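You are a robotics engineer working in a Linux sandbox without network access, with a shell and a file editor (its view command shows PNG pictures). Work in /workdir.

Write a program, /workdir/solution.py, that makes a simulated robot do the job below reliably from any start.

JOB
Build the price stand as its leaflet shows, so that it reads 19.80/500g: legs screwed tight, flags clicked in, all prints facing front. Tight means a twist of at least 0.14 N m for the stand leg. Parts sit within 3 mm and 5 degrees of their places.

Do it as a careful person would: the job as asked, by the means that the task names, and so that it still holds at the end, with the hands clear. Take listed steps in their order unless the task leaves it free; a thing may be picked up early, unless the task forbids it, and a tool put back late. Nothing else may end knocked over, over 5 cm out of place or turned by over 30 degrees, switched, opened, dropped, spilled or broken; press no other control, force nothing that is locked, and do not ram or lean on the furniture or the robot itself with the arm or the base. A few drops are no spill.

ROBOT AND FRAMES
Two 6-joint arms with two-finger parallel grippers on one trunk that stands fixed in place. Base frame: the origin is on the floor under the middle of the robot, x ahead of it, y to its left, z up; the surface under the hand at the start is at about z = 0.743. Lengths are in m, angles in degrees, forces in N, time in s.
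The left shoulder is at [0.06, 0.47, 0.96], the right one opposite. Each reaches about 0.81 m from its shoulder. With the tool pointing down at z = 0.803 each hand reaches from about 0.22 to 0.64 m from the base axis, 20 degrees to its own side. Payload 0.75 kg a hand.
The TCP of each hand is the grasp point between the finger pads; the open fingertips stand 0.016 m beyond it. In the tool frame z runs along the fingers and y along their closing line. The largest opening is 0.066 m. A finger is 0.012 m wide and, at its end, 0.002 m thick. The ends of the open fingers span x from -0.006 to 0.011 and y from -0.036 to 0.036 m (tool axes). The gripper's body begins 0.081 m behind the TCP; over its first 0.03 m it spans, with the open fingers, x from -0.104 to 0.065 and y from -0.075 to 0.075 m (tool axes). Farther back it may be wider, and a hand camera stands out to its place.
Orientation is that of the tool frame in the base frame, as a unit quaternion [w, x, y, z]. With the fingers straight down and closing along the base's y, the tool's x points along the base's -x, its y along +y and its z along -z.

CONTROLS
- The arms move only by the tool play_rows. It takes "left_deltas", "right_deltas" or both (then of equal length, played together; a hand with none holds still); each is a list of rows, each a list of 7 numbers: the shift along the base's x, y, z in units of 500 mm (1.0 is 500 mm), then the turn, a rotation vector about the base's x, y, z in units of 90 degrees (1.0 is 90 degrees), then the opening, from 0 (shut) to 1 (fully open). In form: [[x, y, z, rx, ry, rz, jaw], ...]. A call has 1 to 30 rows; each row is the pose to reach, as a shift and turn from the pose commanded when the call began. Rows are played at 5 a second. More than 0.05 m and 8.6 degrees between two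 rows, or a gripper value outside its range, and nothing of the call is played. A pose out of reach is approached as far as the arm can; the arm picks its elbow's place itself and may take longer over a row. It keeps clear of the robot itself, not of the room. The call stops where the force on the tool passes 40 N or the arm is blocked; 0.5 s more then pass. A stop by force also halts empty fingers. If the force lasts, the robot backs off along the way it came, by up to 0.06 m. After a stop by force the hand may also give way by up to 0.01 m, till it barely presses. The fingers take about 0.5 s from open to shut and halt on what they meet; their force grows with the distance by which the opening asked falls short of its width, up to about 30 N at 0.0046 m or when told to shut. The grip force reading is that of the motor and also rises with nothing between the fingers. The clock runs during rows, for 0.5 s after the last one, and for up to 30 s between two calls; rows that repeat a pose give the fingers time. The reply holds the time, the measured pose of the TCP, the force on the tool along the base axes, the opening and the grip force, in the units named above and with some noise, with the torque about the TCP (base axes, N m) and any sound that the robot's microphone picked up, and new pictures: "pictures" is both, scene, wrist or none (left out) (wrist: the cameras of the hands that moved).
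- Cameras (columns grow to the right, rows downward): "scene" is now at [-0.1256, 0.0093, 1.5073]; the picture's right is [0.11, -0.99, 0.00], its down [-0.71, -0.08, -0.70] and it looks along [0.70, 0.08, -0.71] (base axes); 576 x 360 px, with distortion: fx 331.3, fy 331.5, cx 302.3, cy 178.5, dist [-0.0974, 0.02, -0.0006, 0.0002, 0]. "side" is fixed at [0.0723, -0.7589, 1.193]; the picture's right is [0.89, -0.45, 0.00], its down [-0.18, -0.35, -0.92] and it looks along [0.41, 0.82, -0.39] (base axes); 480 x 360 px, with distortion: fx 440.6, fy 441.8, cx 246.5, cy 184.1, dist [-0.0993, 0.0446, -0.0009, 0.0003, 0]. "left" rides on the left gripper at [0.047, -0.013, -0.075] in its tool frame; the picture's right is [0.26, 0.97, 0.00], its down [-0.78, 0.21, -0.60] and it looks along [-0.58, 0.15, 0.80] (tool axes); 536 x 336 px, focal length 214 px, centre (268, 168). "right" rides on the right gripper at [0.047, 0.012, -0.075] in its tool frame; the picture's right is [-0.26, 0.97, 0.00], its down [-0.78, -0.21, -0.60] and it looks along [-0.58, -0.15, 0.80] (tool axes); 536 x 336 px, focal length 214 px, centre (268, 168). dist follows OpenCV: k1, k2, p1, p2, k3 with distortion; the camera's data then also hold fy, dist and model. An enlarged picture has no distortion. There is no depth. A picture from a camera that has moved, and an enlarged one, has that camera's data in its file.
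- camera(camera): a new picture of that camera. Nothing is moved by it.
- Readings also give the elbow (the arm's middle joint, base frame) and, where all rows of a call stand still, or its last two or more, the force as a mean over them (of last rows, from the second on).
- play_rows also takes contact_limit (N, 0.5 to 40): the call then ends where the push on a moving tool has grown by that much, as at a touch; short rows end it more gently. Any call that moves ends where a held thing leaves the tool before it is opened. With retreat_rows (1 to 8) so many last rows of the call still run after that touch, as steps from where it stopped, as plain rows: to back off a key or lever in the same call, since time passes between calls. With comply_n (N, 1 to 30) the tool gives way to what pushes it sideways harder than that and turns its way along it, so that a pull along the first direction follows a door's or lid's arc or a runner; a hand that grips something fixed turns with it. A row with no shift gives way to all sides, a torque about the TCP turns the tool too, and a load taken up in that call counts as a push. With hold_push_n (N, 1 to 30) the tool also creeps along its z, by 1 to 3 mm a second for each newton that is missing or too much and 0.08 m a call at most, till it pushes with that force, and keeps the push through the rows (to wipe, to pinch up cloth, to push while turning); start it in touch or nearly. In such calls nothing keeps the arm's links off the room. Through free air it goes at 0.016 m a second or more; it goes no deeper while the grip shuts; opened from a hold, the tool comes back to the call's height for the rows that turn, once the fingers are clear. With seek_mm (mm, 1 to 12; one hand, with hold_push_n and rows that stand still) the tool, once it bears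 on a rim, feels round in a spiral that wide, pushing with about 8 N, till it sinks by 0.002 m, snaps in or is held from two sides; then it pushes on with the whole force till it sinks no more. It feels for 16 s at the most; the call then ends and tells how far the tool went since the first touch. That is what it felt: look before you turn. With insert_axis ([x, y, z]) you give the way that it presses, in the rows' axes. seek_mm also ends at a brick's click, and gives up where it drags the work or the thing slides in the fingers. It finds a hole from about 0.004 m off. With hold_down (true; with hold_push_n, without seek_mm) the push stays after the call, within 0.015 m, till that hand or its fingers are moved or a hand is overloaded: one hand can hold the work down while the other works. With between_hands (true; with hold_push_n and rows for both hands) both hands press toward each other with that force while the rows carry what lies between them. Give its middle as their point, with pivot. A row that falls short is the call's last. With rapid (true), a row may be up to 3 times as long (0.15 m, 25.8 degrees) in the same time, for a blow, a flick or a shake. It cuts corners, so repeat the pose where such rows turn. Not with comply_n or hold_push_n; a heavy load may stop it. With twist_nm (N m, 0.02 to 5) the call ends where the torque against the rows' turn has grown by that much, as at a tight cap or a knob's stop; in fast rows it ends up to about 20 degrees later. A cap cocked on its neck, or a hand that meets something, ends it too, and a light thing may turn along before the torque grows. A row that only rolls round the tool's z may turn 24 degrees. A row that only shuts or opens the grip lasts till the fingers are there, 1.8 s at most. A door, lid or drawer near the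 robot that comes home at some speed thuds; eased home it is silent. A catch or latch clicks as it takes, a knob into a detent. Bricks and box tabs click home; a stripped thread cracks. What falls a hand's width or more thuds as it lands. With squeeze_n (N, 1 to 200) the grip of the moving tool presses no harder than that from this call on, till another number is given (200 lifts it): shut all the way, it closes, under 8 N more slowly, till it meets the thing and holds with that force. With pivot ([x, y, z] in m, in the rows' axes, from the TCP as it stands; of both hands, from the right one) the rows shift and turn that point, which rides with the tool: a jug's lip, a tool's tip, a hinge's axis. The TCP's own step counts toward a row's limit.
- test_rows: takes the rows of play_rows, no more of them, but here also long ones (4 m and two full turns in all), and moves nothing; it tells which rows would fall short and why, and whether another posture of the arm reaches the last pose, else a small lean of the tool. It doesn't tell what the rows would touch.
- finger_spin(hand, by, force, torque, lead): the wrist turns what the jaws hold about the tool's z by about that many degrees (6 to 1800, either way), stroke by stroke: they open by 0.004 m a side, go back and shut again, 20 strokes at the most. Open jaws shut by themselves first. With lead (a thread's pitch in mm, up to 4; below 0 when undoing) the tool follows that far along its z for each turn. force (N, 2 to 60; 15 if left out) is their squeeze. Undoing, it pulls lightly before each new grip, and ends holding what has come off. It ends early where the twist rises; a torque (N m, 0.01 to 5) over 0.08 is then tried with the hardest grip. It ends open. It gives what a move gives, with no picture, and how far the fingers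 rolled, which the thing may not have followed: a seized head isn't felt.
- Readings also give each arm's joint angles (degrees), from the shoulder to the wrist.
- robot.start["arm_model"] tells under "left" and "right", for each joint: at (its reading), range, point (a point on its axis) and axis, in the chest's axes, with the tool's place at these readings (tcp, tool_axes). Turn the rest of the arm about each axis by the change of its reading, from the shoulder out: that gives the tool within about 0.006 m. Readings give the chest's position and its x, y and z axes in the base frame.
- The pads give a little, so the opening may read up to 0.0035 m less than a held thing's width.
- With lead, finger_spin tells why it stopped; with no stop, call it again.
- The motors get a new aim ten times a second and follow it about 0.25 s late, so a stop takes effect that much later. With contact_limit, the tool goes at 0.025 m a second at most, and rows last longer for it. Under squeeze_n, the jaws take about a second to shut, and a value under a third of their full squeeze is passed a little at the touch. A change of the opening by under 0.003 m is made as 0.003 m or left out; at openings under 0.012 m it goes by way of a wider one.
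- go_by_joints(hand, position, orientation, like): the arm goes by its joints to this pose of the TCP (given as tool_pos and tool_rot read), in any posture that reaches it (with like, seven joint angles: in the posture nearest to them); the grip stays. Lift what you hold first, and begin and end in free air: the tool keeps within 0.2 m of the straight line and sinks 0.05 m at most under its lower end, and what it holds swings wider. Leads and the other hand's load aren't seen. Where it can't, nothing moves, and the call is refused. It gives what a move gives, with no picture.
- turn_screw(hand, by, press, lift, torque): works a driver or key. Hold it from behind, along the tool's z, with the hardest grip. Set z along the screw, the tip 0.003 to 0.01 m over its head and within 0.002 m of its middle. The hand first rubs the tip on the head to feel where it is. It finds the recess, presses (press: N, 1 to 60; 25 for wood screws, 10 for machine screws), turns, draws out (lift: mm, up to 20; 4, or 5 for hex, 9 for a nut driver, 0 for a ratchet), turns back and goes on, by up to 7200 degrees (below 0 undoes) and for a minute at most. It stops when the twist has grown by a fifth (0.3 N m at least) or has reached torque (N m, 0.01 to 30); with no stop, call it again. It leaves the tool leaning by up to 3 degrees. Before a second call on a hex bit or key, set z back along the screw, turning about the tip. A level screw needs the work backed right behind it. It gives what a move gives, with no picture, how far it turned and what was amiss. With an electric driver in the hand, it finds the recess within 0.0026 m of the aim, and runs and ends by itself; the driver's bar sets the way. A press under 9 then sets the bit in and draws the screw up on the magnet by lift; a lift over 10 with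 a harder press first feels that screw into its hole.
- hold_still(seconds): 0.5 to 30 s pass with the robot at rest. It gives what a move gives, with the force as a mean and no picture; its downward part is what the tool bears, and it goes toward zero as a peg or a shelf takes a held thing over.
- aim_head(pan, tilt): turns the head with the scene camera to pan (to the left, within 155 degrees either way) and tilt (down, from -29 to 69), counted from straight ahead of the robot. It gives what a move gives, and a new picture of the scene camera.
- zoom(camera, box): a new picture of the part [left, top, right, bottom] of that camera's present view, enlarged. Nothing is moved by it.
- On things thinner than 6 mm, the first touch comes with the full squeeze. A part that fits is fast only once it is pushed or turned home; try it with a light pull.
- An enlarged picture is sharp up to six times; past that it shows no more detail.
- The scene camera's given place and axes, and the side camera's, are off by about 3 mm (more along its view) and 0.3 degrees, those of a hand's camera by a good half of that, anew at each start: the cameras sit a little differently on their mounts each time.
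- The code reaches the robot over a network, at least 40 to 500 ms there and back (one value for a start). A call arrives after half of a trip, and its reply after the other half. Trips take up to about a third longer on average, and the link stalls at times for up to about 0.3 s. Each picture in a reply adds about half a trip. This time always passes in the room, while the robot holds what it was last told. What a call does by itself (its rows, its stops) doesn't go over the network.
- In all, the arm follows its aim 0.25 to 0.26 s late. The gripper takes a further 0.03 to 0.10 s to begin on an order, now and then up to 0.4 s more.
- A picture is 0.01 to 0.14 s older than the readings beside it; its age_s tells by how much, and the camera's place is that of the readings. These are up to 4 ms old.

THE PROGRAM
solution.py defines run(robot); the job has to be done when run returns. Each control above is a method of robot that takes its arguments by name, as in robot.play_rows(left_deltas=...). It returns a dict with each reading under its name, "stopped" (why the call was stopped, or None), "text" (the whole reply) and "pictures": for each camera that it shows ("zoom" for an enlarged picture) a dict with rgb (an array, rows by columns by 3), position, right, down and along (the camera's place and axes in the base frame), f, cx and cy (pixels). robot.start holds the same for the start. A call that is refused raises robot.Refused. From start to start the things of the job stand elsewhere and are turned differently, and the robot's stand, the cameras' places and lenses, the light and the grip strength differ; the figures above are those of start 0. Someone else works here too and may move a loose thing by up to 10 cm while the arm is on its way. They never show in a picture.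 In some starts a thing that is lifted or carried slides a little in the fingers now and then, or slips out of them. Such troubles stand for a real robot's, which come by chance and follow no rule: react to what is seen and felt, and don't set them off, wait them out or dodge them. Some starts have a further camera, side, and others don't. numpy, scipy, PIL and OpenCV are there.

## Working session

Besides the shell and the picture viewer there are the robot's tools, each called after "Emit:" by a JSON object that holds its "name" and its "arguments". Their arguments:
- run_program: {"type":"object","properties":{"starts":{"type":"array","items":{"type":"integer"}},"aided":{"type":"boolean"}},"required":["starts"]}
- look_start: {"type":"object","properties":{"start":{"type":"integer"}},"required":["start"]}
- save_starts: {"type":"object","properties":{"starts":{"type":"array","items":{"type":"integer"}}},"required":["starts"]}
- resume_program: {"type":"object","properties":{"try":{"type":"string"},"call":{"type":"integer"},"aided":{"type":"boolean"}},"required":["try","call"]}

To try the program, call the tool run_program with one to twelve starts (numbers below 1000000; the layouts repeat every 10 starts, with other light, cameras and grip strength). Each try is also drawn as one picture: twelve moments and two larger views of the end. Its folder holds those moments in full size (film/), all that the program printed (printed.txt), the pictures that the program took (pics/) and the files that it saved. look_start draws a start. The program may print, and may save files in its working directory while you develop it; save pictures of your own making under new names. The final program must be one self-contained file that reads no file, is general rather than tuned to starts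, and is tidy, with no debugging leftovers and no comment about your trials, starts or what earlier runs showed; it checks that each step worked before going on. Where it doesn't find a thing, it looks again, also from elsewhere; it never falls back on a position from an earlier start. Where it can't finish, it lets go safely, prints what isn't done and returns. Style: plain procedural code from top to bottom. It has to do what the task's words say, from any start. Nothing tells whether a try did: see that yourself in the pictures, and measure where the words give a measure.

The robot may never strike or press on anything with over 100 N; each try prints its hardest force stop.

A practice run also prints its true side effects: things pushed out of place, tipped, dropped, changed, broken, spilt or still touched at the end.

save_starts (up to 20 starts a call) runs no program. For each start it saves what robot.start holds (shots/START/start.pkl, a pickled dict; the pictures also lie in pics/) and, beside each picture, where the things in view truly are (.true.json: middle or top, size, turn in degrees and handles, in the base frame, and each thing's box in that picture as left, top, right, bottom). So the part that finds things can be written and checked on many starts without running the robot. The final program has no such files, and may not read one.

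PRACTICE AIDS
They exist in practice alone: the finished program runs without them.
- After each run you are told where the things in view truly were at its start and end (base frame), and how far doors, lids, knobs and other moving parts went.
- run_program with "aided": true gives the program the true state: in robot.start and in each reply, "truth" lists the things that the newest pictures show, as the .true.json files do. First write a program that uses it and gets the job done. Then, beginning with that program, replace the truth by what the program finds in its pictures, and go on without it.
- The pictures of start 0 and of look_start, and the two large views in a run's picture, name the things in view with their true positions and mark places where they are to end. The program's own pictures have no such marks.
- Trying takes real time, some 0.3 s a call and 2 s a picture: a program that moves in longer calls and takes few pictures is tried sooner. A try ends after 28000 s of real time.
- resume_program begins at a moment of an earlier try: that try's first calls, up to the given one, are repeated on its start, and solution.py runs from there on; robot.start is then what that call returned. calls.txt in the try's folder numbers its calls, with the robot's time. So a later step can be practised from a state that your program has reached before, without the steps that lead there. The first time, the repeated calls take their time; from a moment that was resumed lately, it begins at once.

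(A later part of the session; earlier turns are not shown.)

View /workdir/tmp/a.png

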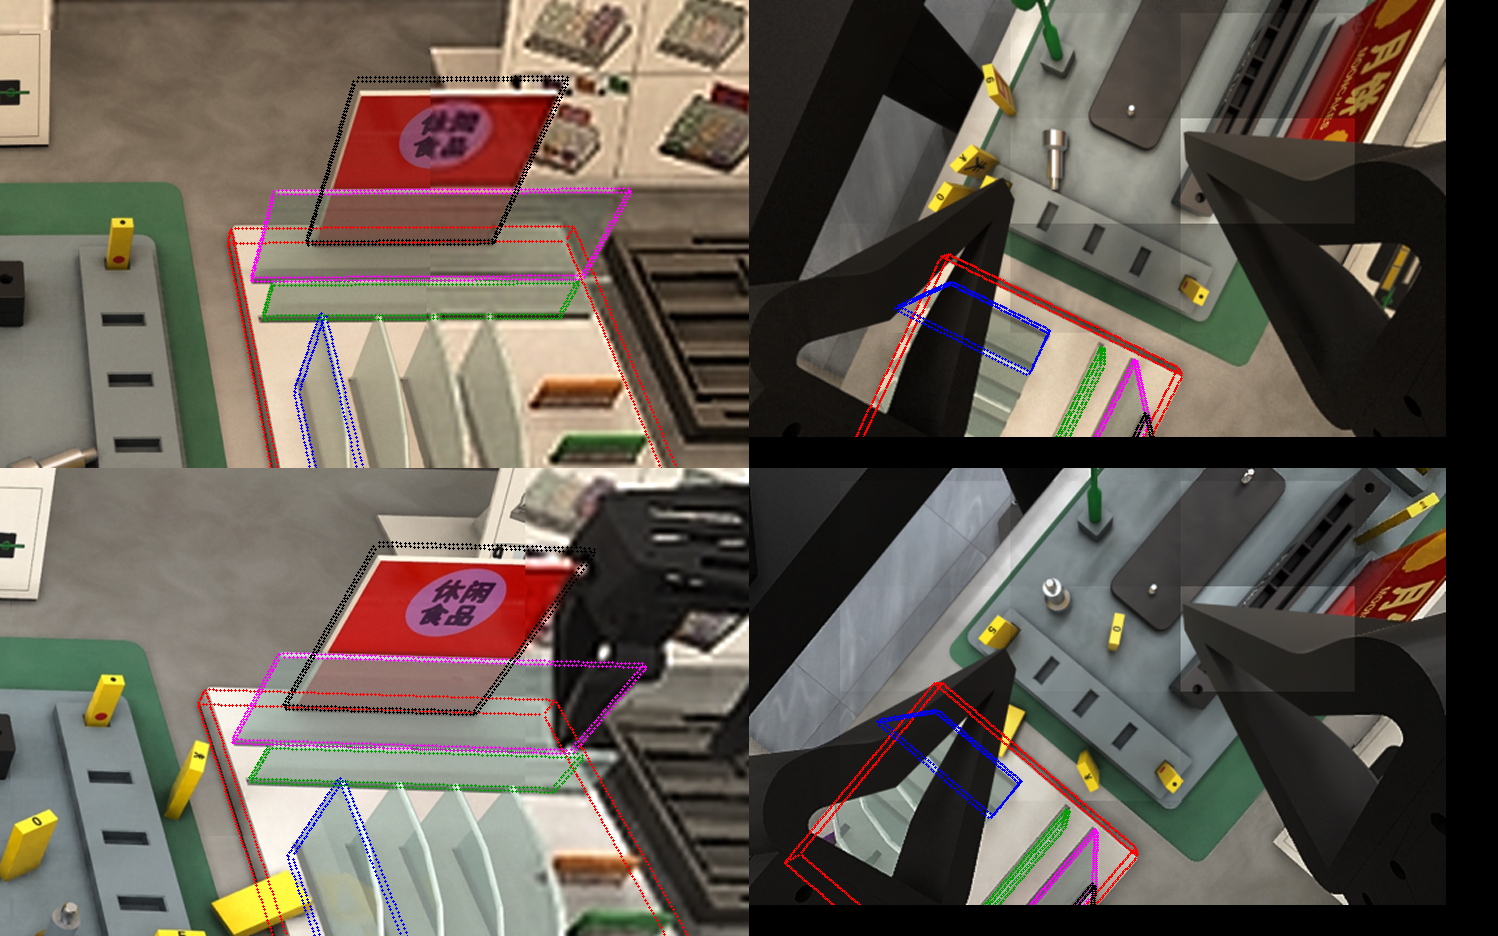

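```bash
cd /workdir && ls && wc -l src/*.py && cat build.sh py
```

```text
__pycache__
ba.py
build.sh
data
dev.py
emu.py
ex.py
fing.py
fing2.py
fitgeo.py
fric.py
grip.py
kcal.py
kcal2.py
kin.py
mont.py
pics
py
rect.py
runs
shots
sol.py
solution.py
src
start0
tmp
vis.py
   349 src/p1.py
   536 src/p2.py
   247 src/p3.py
   188 src/p4.py
   375 src/p5.py
   397 src/p6.py
   190 src/p7.py
  2282 total
#!/bin/bash
cd /workdir && cat src/p[0-9].py > sol.py
#!/bin/bash
export OMP_NUM_THREADS=1 OPENBLAS_NUM_THREADS=1 PYTHONPATH=/workdir:$PYTHONPATH; cd /workdir; ./build.sh; exec python3 "$@"
```

```bash
cd /workdir && cat src/p1.py
```

```text
"""Builds the price stand of the leaflet so that it reads 19.80/500g.

Lengths are in mm. Poses are 4 x 4 matrices in the frame of the work board: its origin is the
middle of the board's top, x points away from the robot, y to the left and z up.
"""
import cv2
import numpy as np
from scipy.optimize import linear_sum_assignment
from scipy.spatial.transform import Rotation

DEG = np.pi / 180
EX, EY, EZ = np.eye(3)
HANDS = ("left", "right")
OTHER = {"left": "right", "right": "left"}
SIDE = {"left": 1, "right": -1}
rng = np.random.default_rng(0)


# ---------------------------------------------------------------------------- poses

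def unit(v):
    return v / np.maximum(np.linalg.norm(v, axis=-1, keepdims=True), 1e-12)


def rot(v):
    v = np.array(v, float)
    return Rotation.from_rotvec(v.reshape(-1, 3)).as_matrix().reshape(v.shape[:-1] + (3, 3))


def rotvec(R):
    return Rotation.from_matrix(R.reshape(-1, 3, 3)).as_rotvec().reshape(R.shape[:-2] + (3,))


def pose(p=(0, 0, 0), R=np.eye(3)):
    p = np.asarray(p, float)
    T = np.zeros(np.broadcast_shapes(p.shape[:-1], R.shape[:-2]) + (4, 4))
    T[..., :3, :3], T[..., :3, 3], T[..., 3, 3] = R, p, 1
    return T


def turn(axis, angle):
    return pose(R=rot(np.multiply.outer(angle, axis)))


def up(height):
    return pose(np.multiply.outer(height, EZ))


def inv(T):
    R = np.swapaxes(T[..., :3, :3], -1, -2)
    return pose(-(R @ T[..., :3, 3:])[..., 0], R)


def apply(T, points):
    points = np.asarray(points, float)
    shift = T[..., :3, 3] if points.ndim == 1 else T[..., None, :3, 3]
    return points @ np.swapaxes(T[..., :3, :3], -1, -2) + shift


def twist(d, centre=np.zeros(3)):
    """The motion that turns by d[3:] about the centre and shifts by d[:3]."""
    d = np.asarray(d, float)
    return pose(centre + d[..., :3], rot(d[..., 3:])) @ pose(-centre)


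def between(A, B, centre):
    """The shift of the centre and the turn that take pose A to pose B."""
    M = B @ inv(A)
    return np.concatenate([apply(M, centre) - centre, rotvec(M[..., :3, :3])], -1)


def adjoint(T):
    R = T[:3, :3]
    return np.block([[R, np.cross(T[:3, 3], R.T).T], [np.zeros((3, 3)), R]])


def angle(R):
    return np.arccos(np.clip((np.trace(R[..., :3, :3], axis1=-2, axis2=-1) - 1) / 2, -1, 1))


# ---------------------------------------------------------------------------- shapes
# An edge sample is a row of point, tangent and the normals of the two faces that meet there.
# A box is (x0, x1, y0, y1, z0, z1). A lathe is (x, y, [(radius, z), ...]) from the bottom up.

def line(a, b, n1, n2):
    a, b = np.array(a, float), np.array(b, float)
    length = np.linalg.norm(b - a)
    count = max(1, round(length - 1.5))
    part = (0.75 + (np.arange(count) + 0.5) / count * (length - 1.5)) / length
    return np.c_[a + part[:, None] * (b - a), np.tile(np.r_[unit(b - a), n1, n2], (count, 1))]


def arc(centre, radius, start, end, n1, n2):
    """Each normal is given by its outward and its upward part."""
    count = max(2, int(radius * (end - start)))
    a = start + (np.arange(count) + 0.5) / count * (end - start)
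    out = np.c_[np.cos(a), np.sin(a), 0 * a]
    return np.c_[centre + radius * out, np.cross(EZ, out),
                 n1[0] * out + n1[1] * EZ, n2[0] * out + n2[1] * EZ]


def rim(x0, x1, y0, y1, z, radius=0, face=1, hole=False):
    r, top = radius, face * EZ
    edges = [line((x, y0 + r, z), (x, y1 - r, z), top, top if hole else s * EX)
             for x, s in ((x0, -1), (x1, 1))]
    edges += [line((x0 + r, y, z), (x1 - r, y, z), top, top if hole else s * EY)
              for y, s in ((y0, -1), (y1, 1))]
    corners = ((x1 - r, y1 - r), (x0 + r, y1 - r), (x0 + r, y0 + r), (x1 - r, y0 + r))
    if radius > 2:
        edges += [arc(c + (z,), r, k * np.pi / 2, (k + 1) * np.pi / 2, (0, face), (1, 0))
                  for k, c in enumerate(corners)]
    return np.vstack(edges)


def block(x0, x1, y0, y1, z0, z1, radius=0):
    edges = [rim(x0, x1, y0, y1, z1, radius), rim(x0, x1, y0, y1, z0, radius, -1)]
    if radius == 0:
        edges += [line((x, y, z0), (x, y, z1), s * EX, t * EY)
                  for x, s in ((x0, -1), (x1, 1)) for y, t in ((y0, -1), (y1, 1))]
    return np.vstack(edges)


def plate(outline, half):
    """The edges of both faces of an upright plate with this outline in y and z."""
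    edges = []
    for a, b in zip(outline, np.roll(outline, -1, 0)):
        out = unit(np.array([0, b[1] - a[1], a[0] - b[0]]))
        edges += [line((s * half, *a), (s * half, *b), s * EX, out) for s in (-1, 1)]
    return np.vstack(edges)


def make_shape(edges, boxes, lathes=(), colour=None):
    """Boxes hold the whole part, for collisions; cores lie inside it and hide its own edges."""
    edges, boxes = list(edges), [np.array(b, float) for b in boxes]
    cores = [b + np.tile([0.8, -0.8], 3) for b in boxes]
    for x, y, profile in lathes:
        profile = np.array(profile, float)
        steps = np.diff(np.r_[[(0, profile[0, 1])], profile, [(0, profile[-1, 1])]], axis=0)
        normals = unit(steps[:, ::-1] * (1, -1))
        for (r, z), n1, n2 in zip(profile, normals, normals[1:]):
            bend = n1[0] * n2[1] - n1[1] * n2[0]
            if bend < 0:
                n1 = n2 = (1, 0)
            if abs(bend) > 0.3:
                edges.append(arc((x, y, z), r, 0, 2 * np.pi, n1, n2))
        for (r0, z0), (r1, z1) in zip(profile, profile[1:]):
            if z1 > z0:
                r, c = max(r0, r1), 0.7 * min(r0, r1)
                boxes.append(np.array([x - r, x + r, y - r, y + r, z0, z1]))
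                cores.append(np.array([x - c, x + c, y - c, y + c, z0, z1 - 0.5]))
    boxes = np.array(boxes)
    low, high = boxes[:, ::2].min(0), boxes[:, 1::2].max(0)
    corners = np.array([(x, y, z) for x in (low[0], high[0]) for y in (low[1], high[1])
                        for z in (low[2], high[2])])
    return dict(edges=np.vstack(edges), boxes=boxes, cores=np.array(cores), lathes=lathes,
                colour=colour, corners=corners, centre=(low + high) / 2,
                radius=float(np.linalg.norm(high - low) / 2))


def limbs(lathes, eye):
    """The outlines of turned parts as they are seen from the eye."""
    edges = [np.zeros((0, 12))]
    for x, y, profile in lathes:
        bearing, distance = np.arctan2(eye[1] - y, eye[0] - x), np.hypot(eye[0] - x, eye[1] - y)
        for (r0, z0), (r1, z1) in zip(profile, profile[1:]):
            if r0 == r1 and distance > 2 * r0:
                for a in bearing + np.array([-1, 1]) * np.arccos(r0 / distance):
                    out = np.array([np.cos(a), np.sin(a), 0])
                    foot = (x, y, 0) + r0 * out
                    edges.append(line(foot + z0 * EZ, foot + z1 * EZ, unit(eye - foot), out))
    return np.vstack(edges)


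MAT_TOP, TABLE_TOP = -8.0, -11.0
FOOT_TOP, STUD_TOP, STUD_Y = 12.0, 24.0, 80.0
LEG_SHOULDER, LEG_TOP = 50.0, 63.0
RAIL_TOP, POCKET_DEPTH, SLOT_DEPTH, PIN_LENGTH = 34.0, 14.2, 14.2, 12.0
POCKET_X, SLOT_X, HOLE_Y = -9.55, 10.35, 136.0
POCKETS = {"yuan": (102, 30), "one": (68, 30), "nine": (34, 30), "point": (7, 16),
           "eight": (-20, 30), "zero": (-54, 30), "weight": (-95, 44)}
RACK_SLOTS = [(x, y) for x in range(-116, 117, 58) for y in (-225, 225)]


def board_shape():
    fixtures = [((-135, 136, y - 29, y + 29, 0, 11.8), 2) for y in (-225.4, 225.4)]
    fixtures += [((-140, -110, y - 15, y + 15, 0, 16), 4) for y in (-60, 60)]
    fixtures += [((129.5, 150.5, -105, 105, 0, 17.8), 3)]
    edges = [rim(-160, 160, -260, 260, 0, 12), rim(-170, 230, -290, 290, MAT_TOP, 16)]
    edges += [block(*box, radius) for box, radius in fixtures]
    edges += [rim(x - 6, x + 6, y - 16, y + 16, 11.8, hole=True) for x, y in RACK_SLOTS]
    slabs = [(-160, 160, -260, 260, -40, 0), (-170, 230, -290, 290, -40, MAT_TOP)]
    return make_shape(edges, slabs + [box for box, _ in fixtures])


def foot_shape():
    stud = [(4, FOOT_TOP), (4, STUD_TOP - 1), (3, STUD_TOP)]
    return make_shape([block(-42.5, 42.5, -110, 110, 0, 11.4, 15)],
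                      [(-42.5, 42.5, -100, 100, 0, FOOT_TOP), (-33, 33, -110, 110, 0, FOOT_TOP)],
                      [(0, y, stud) for y in (-STUD_Y, STUD_Y)], "dark")


def leg_shape():
    profile = [(14, 0), (14, 16), (9, 20), (9, LEG_SHOULDER), (5, LEG_SHOULDER),
               (5, LEG_TOP - 2), (3.5, LEG_TOP)]
    return make_shape([], [], [(0, 0, profile)], "steel")


def rail_shape():
    box = (-19, 19, -150, 150, 0, RAIL_TOP)
    edges = [block(*box, 2), rim(SLOT_X - 2.75, SLOT_X + 2.75, -95.7, 95.7, RAIL_TOP, hole=True)]
    edges += [rim(POCKET_X - 5.35, POCKET_X + 5.35, y - w / 2 - 0.4, y + w / 2 + 0.4, RAIL_TOP,
                  hole=True) for y, w in POCKETS.values()]
    edges += [arc((0, y, RAIL_TOP), 4.76, 0, 2 * np.pi, (0, 1), (0, 1)) for y in (-HOLE_Y, HOLE_Y)]
    return make_shape(edges, [box], colour="dark")


def box_shape(box, colour):
    return make_shape([block(*box)], [box], colour=colour)


def flag_shape(radii, colour):
    a = np.arange(len(radii)) * 2 * np.pi / len(radii)
    outline = np.c_[np.cos(a), np.sin(a)] * np.array(radii)[:, None] + (0, 112)
    r = max(radii)
    head = [(-2.5, 2.5, -r * w, r * w, 112 - r * h, 112 + r * h)
            for w, h in ((1, 0.45), (0.8, 0.8), (0.45, 1))]
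    stem = [(3.5, -PIN_LENGTH), (4.5, 1.5 - PIN_LENGTH), (4.5, 0), (7, 0), (7, 42), (3, 46),
            (3, 112 - r)]
    shape = make_shape([plate(outline, 2.5)], head, [(0, 0, stem)], colour)
    shape["cores"][:3] = (-1.7, 1.7, -15, 15, 97, 127)
    return shape


SHAPES = {
    "board": board_shape(), "foot": foot_shape(), "leg": leg_shape(), "rail": rail_shape(),
    "card": box_shape((-2.5, 2.5, -95, 95, 0, 125), "red"),
    "star": flag_shape([31, 23] * 12, "orange"), "round": flag_shape([28] * 40, "green"),
    **{f"tile{w}": box_shape((-5, 5, -w / 2, w / 2, -28, 28), "yellow") for w in (16, 30, 44)},
}
# The table, and room kept free for whatever stands behind and beside the mat.
SURROUNDINGS = np.array([(-215, 600, -900, 900, -80, TABLE_TOP), (250, 600, -900, 900, -40, 330),
                         (-150, 600, -900, -345, -40, 90), (-150, 600, 345, 900, -40, 60),
                         (-150, 150, -900, -322, -40, 7), (-165, 55, 320, 900, -40, 9)], float)
# The robot's own deck with the margin that the arms keep from it, in the base frame.
DECK = np.array([(-300, 184, -630, 630, 600, 845)], float)


# ---------------------------------------------------------------------------- the arms

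CHAIN = (((0, 0, 0), EZ), ((0, 0, 0), EY), ((59.55, 0, 300), EY), ((0, 0, 300), EZ),
         ((0, 0, 0), EY), ((0, 0, 0), EZ))
HAND_LENGTH, FULL_OPENING = 199.7, 66.0
FINGERTIP = np.array([2.25, 0, 16])
JOINT_RANGE = np.radians([(-170, 170), (-100, 66), (14, 170), (-150, 150), (10, 121), (-170, 170)])


def shoulder(hand):
    return np.array([60, 470 * SIDE[hand], 960.0])


def joint_signs(hand):
    return np.array([-SIDE[hand], 1, 1, -SIDE[hand], 1, -SIDE[hand]])


def links(hand, q):
    """The frames of the six links and of the tool, in the robot's base frame."""
    q = q * joint_signs(hand)
    frames = [pose(shoulder(hand))]
    for j, (shift, axis) in enumerate(CHAIN):
        frames.append(frames[-1] @ pose(shift, rot(np.multiply.outer(q[..., j], axis))))
    return frames[1:] + [frames[-1] @ up(HAND_LENGTH)]


def jacobian(hand, frames):
    axes = np.array([T[:3, :3] @ axis for T, (_, axis) in zip(frames, CHAIN)])
    axes *= joint_signs(hand)[:, None]
    return np.c_[np.cross([T[:3, 3] for T in frames[:6]], axes), axes].T


def joints_for(hand, T):
    """The joint angles for tool poses in the base frame; nan where the wrist is out of reach."""
    wrist = T[..., :3, 3] - HAND_LENGTH * T[..., :3, 2] - shoulder(hand)
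    out, height = np.hypot(wrist[..., 0], wrist[..., 1]), wrist[..., 2]
    upper, crank = np.hypot(59.55, 300), np.arctan2(59.55, 300)
    cosine = (out ** 2 + height ** 2 - upper ** 2 - 300 ** 2) / (600 * upper)
    bend = np.arccos(np.clip(cosine, -1, 1))
    waist = np.arctan2(wrist[..., 1], wrist[..., 0])
    lift = np.arctan2(out, height) - np.arctan2(300 * np.sin(bend), upper + 300 * np.cos(bend))
    M = inv(turn(EZ, waist) @ turn(EY, lift + bend)) @ T
    q = np.stack([waist, lift - crank, bend + crank, np.arctan2(M[..., 1, 2], M[..., 0, 2]),
                  np.arccos(np.clip(M[..., 2, 2], -1, 1)),
                  np.arctan2(M[..., 2, 1], -M[..., 2, 0])], -1)
    return np.where(np.abs(cosine)[..., None] < 1, q * joint_signs(hand), np.nan)


def joint_room(q):
    """How far the joints stay inside their working range; negative if they do not."""
    room = np.minimum(q - JOINT_RANGE[:, 0], JOINT_RANGE[:, 1] - q).min(-1)
    return np.nan_to_num(room, nan=-1)


def joint_torques(hand, frames, forces):
    """The torques (N m) from forces, each given as the last joint before it, point and force."""
    J = jacobian(hand, frames)
    return sum((np.arange(6) <= last) * (np.r_[force, np.cross(point, force)] @ J)
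               for last, point, force in forces) / 1000


def weight_torques(hand, frames):
    top, elbow, wrist = (T[:3, 3] for T in frames[1:4])
    return joint_torques(hand, frames, [(1, (top + elbow) / 2, -7.84 * EZ),
                                        (2, (elbow + wrist) / 2, -7.35 * EZ),
                                        (5, apply(frames[5], (-8, 0, 85)), -7.35 * EZ)])


def finger_balls():
    """Balls (x, y, z, radius) that fill one finger; y counts outward from its grip."""
    levels = (16.3, 0, -31, -47, -75)
    spans = ((-2.5, -8.3, -19.2, -28, -20), (7, 10.7, 17, 26, 20),
             (0.5, 2, 5.3, 6.3, 7.5), (3, 11, 24, 27, 27))
    balls = []
    for z in (14.9, 11.7, 7.5, 2.5, -4, -11, -19, -28, -38, -50, -64):
        x0, x1, y0, y1 = (np.interp(-z, np.negative(levels), span) for span in spans)
        r = (y1 - y0) / 2
        for x in np.linspace(x0 + r, x1 - r, int((x1 - x0) / (2.2 * r)) + 1):
            balls.append((x, y0 + r, z, r))
    return np.array(balls)


FINGER_BALLS = finger_balls()
PALM_BALLS = np.array([(x, y, -85.5, 15) for x in (-8, 5) for y in np.linspace(-63, 63, 8)]
                      + [(-28, 0, -92, 16), (-15, 0, -115, 32), (-53, 0, -125, 20),
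                         (-76, 0, -117, 31), (-100, 0, -117, 31), (0, 0, -150, 37),
                         (0, 0, -195, 42)], float)


def hand_balls(hand, opening):
    finger = FINGER_BALLS + (0, opening / 2, 0, 0)
    camera = [(52, -12 * SIDE[hand], -81, 19), (30, -6 * SIDE[hand], -86, 12)]
    return np.vstack([finger, finger * (1, -1, 1, 1), PALM_BALLS, camera])


def arm_balls(frames, balls):
    """The middles and radii of the balls on the tool and of those along the arm."""
    top, elbow, wrist = (T[..., None, :3, 3] for T in frames[1:4])
    along = np.linspace(0, 1, 7)[:-1, None]
    middles = [apply(frames[6], balls[:, :3]), elbow + along * (wrist - elbow),
               top + along * (elbow - top)]
    return np.concatenate(middles, -2), np.r_[balls[:, 3], [48] * 6, [55] * 6]
```

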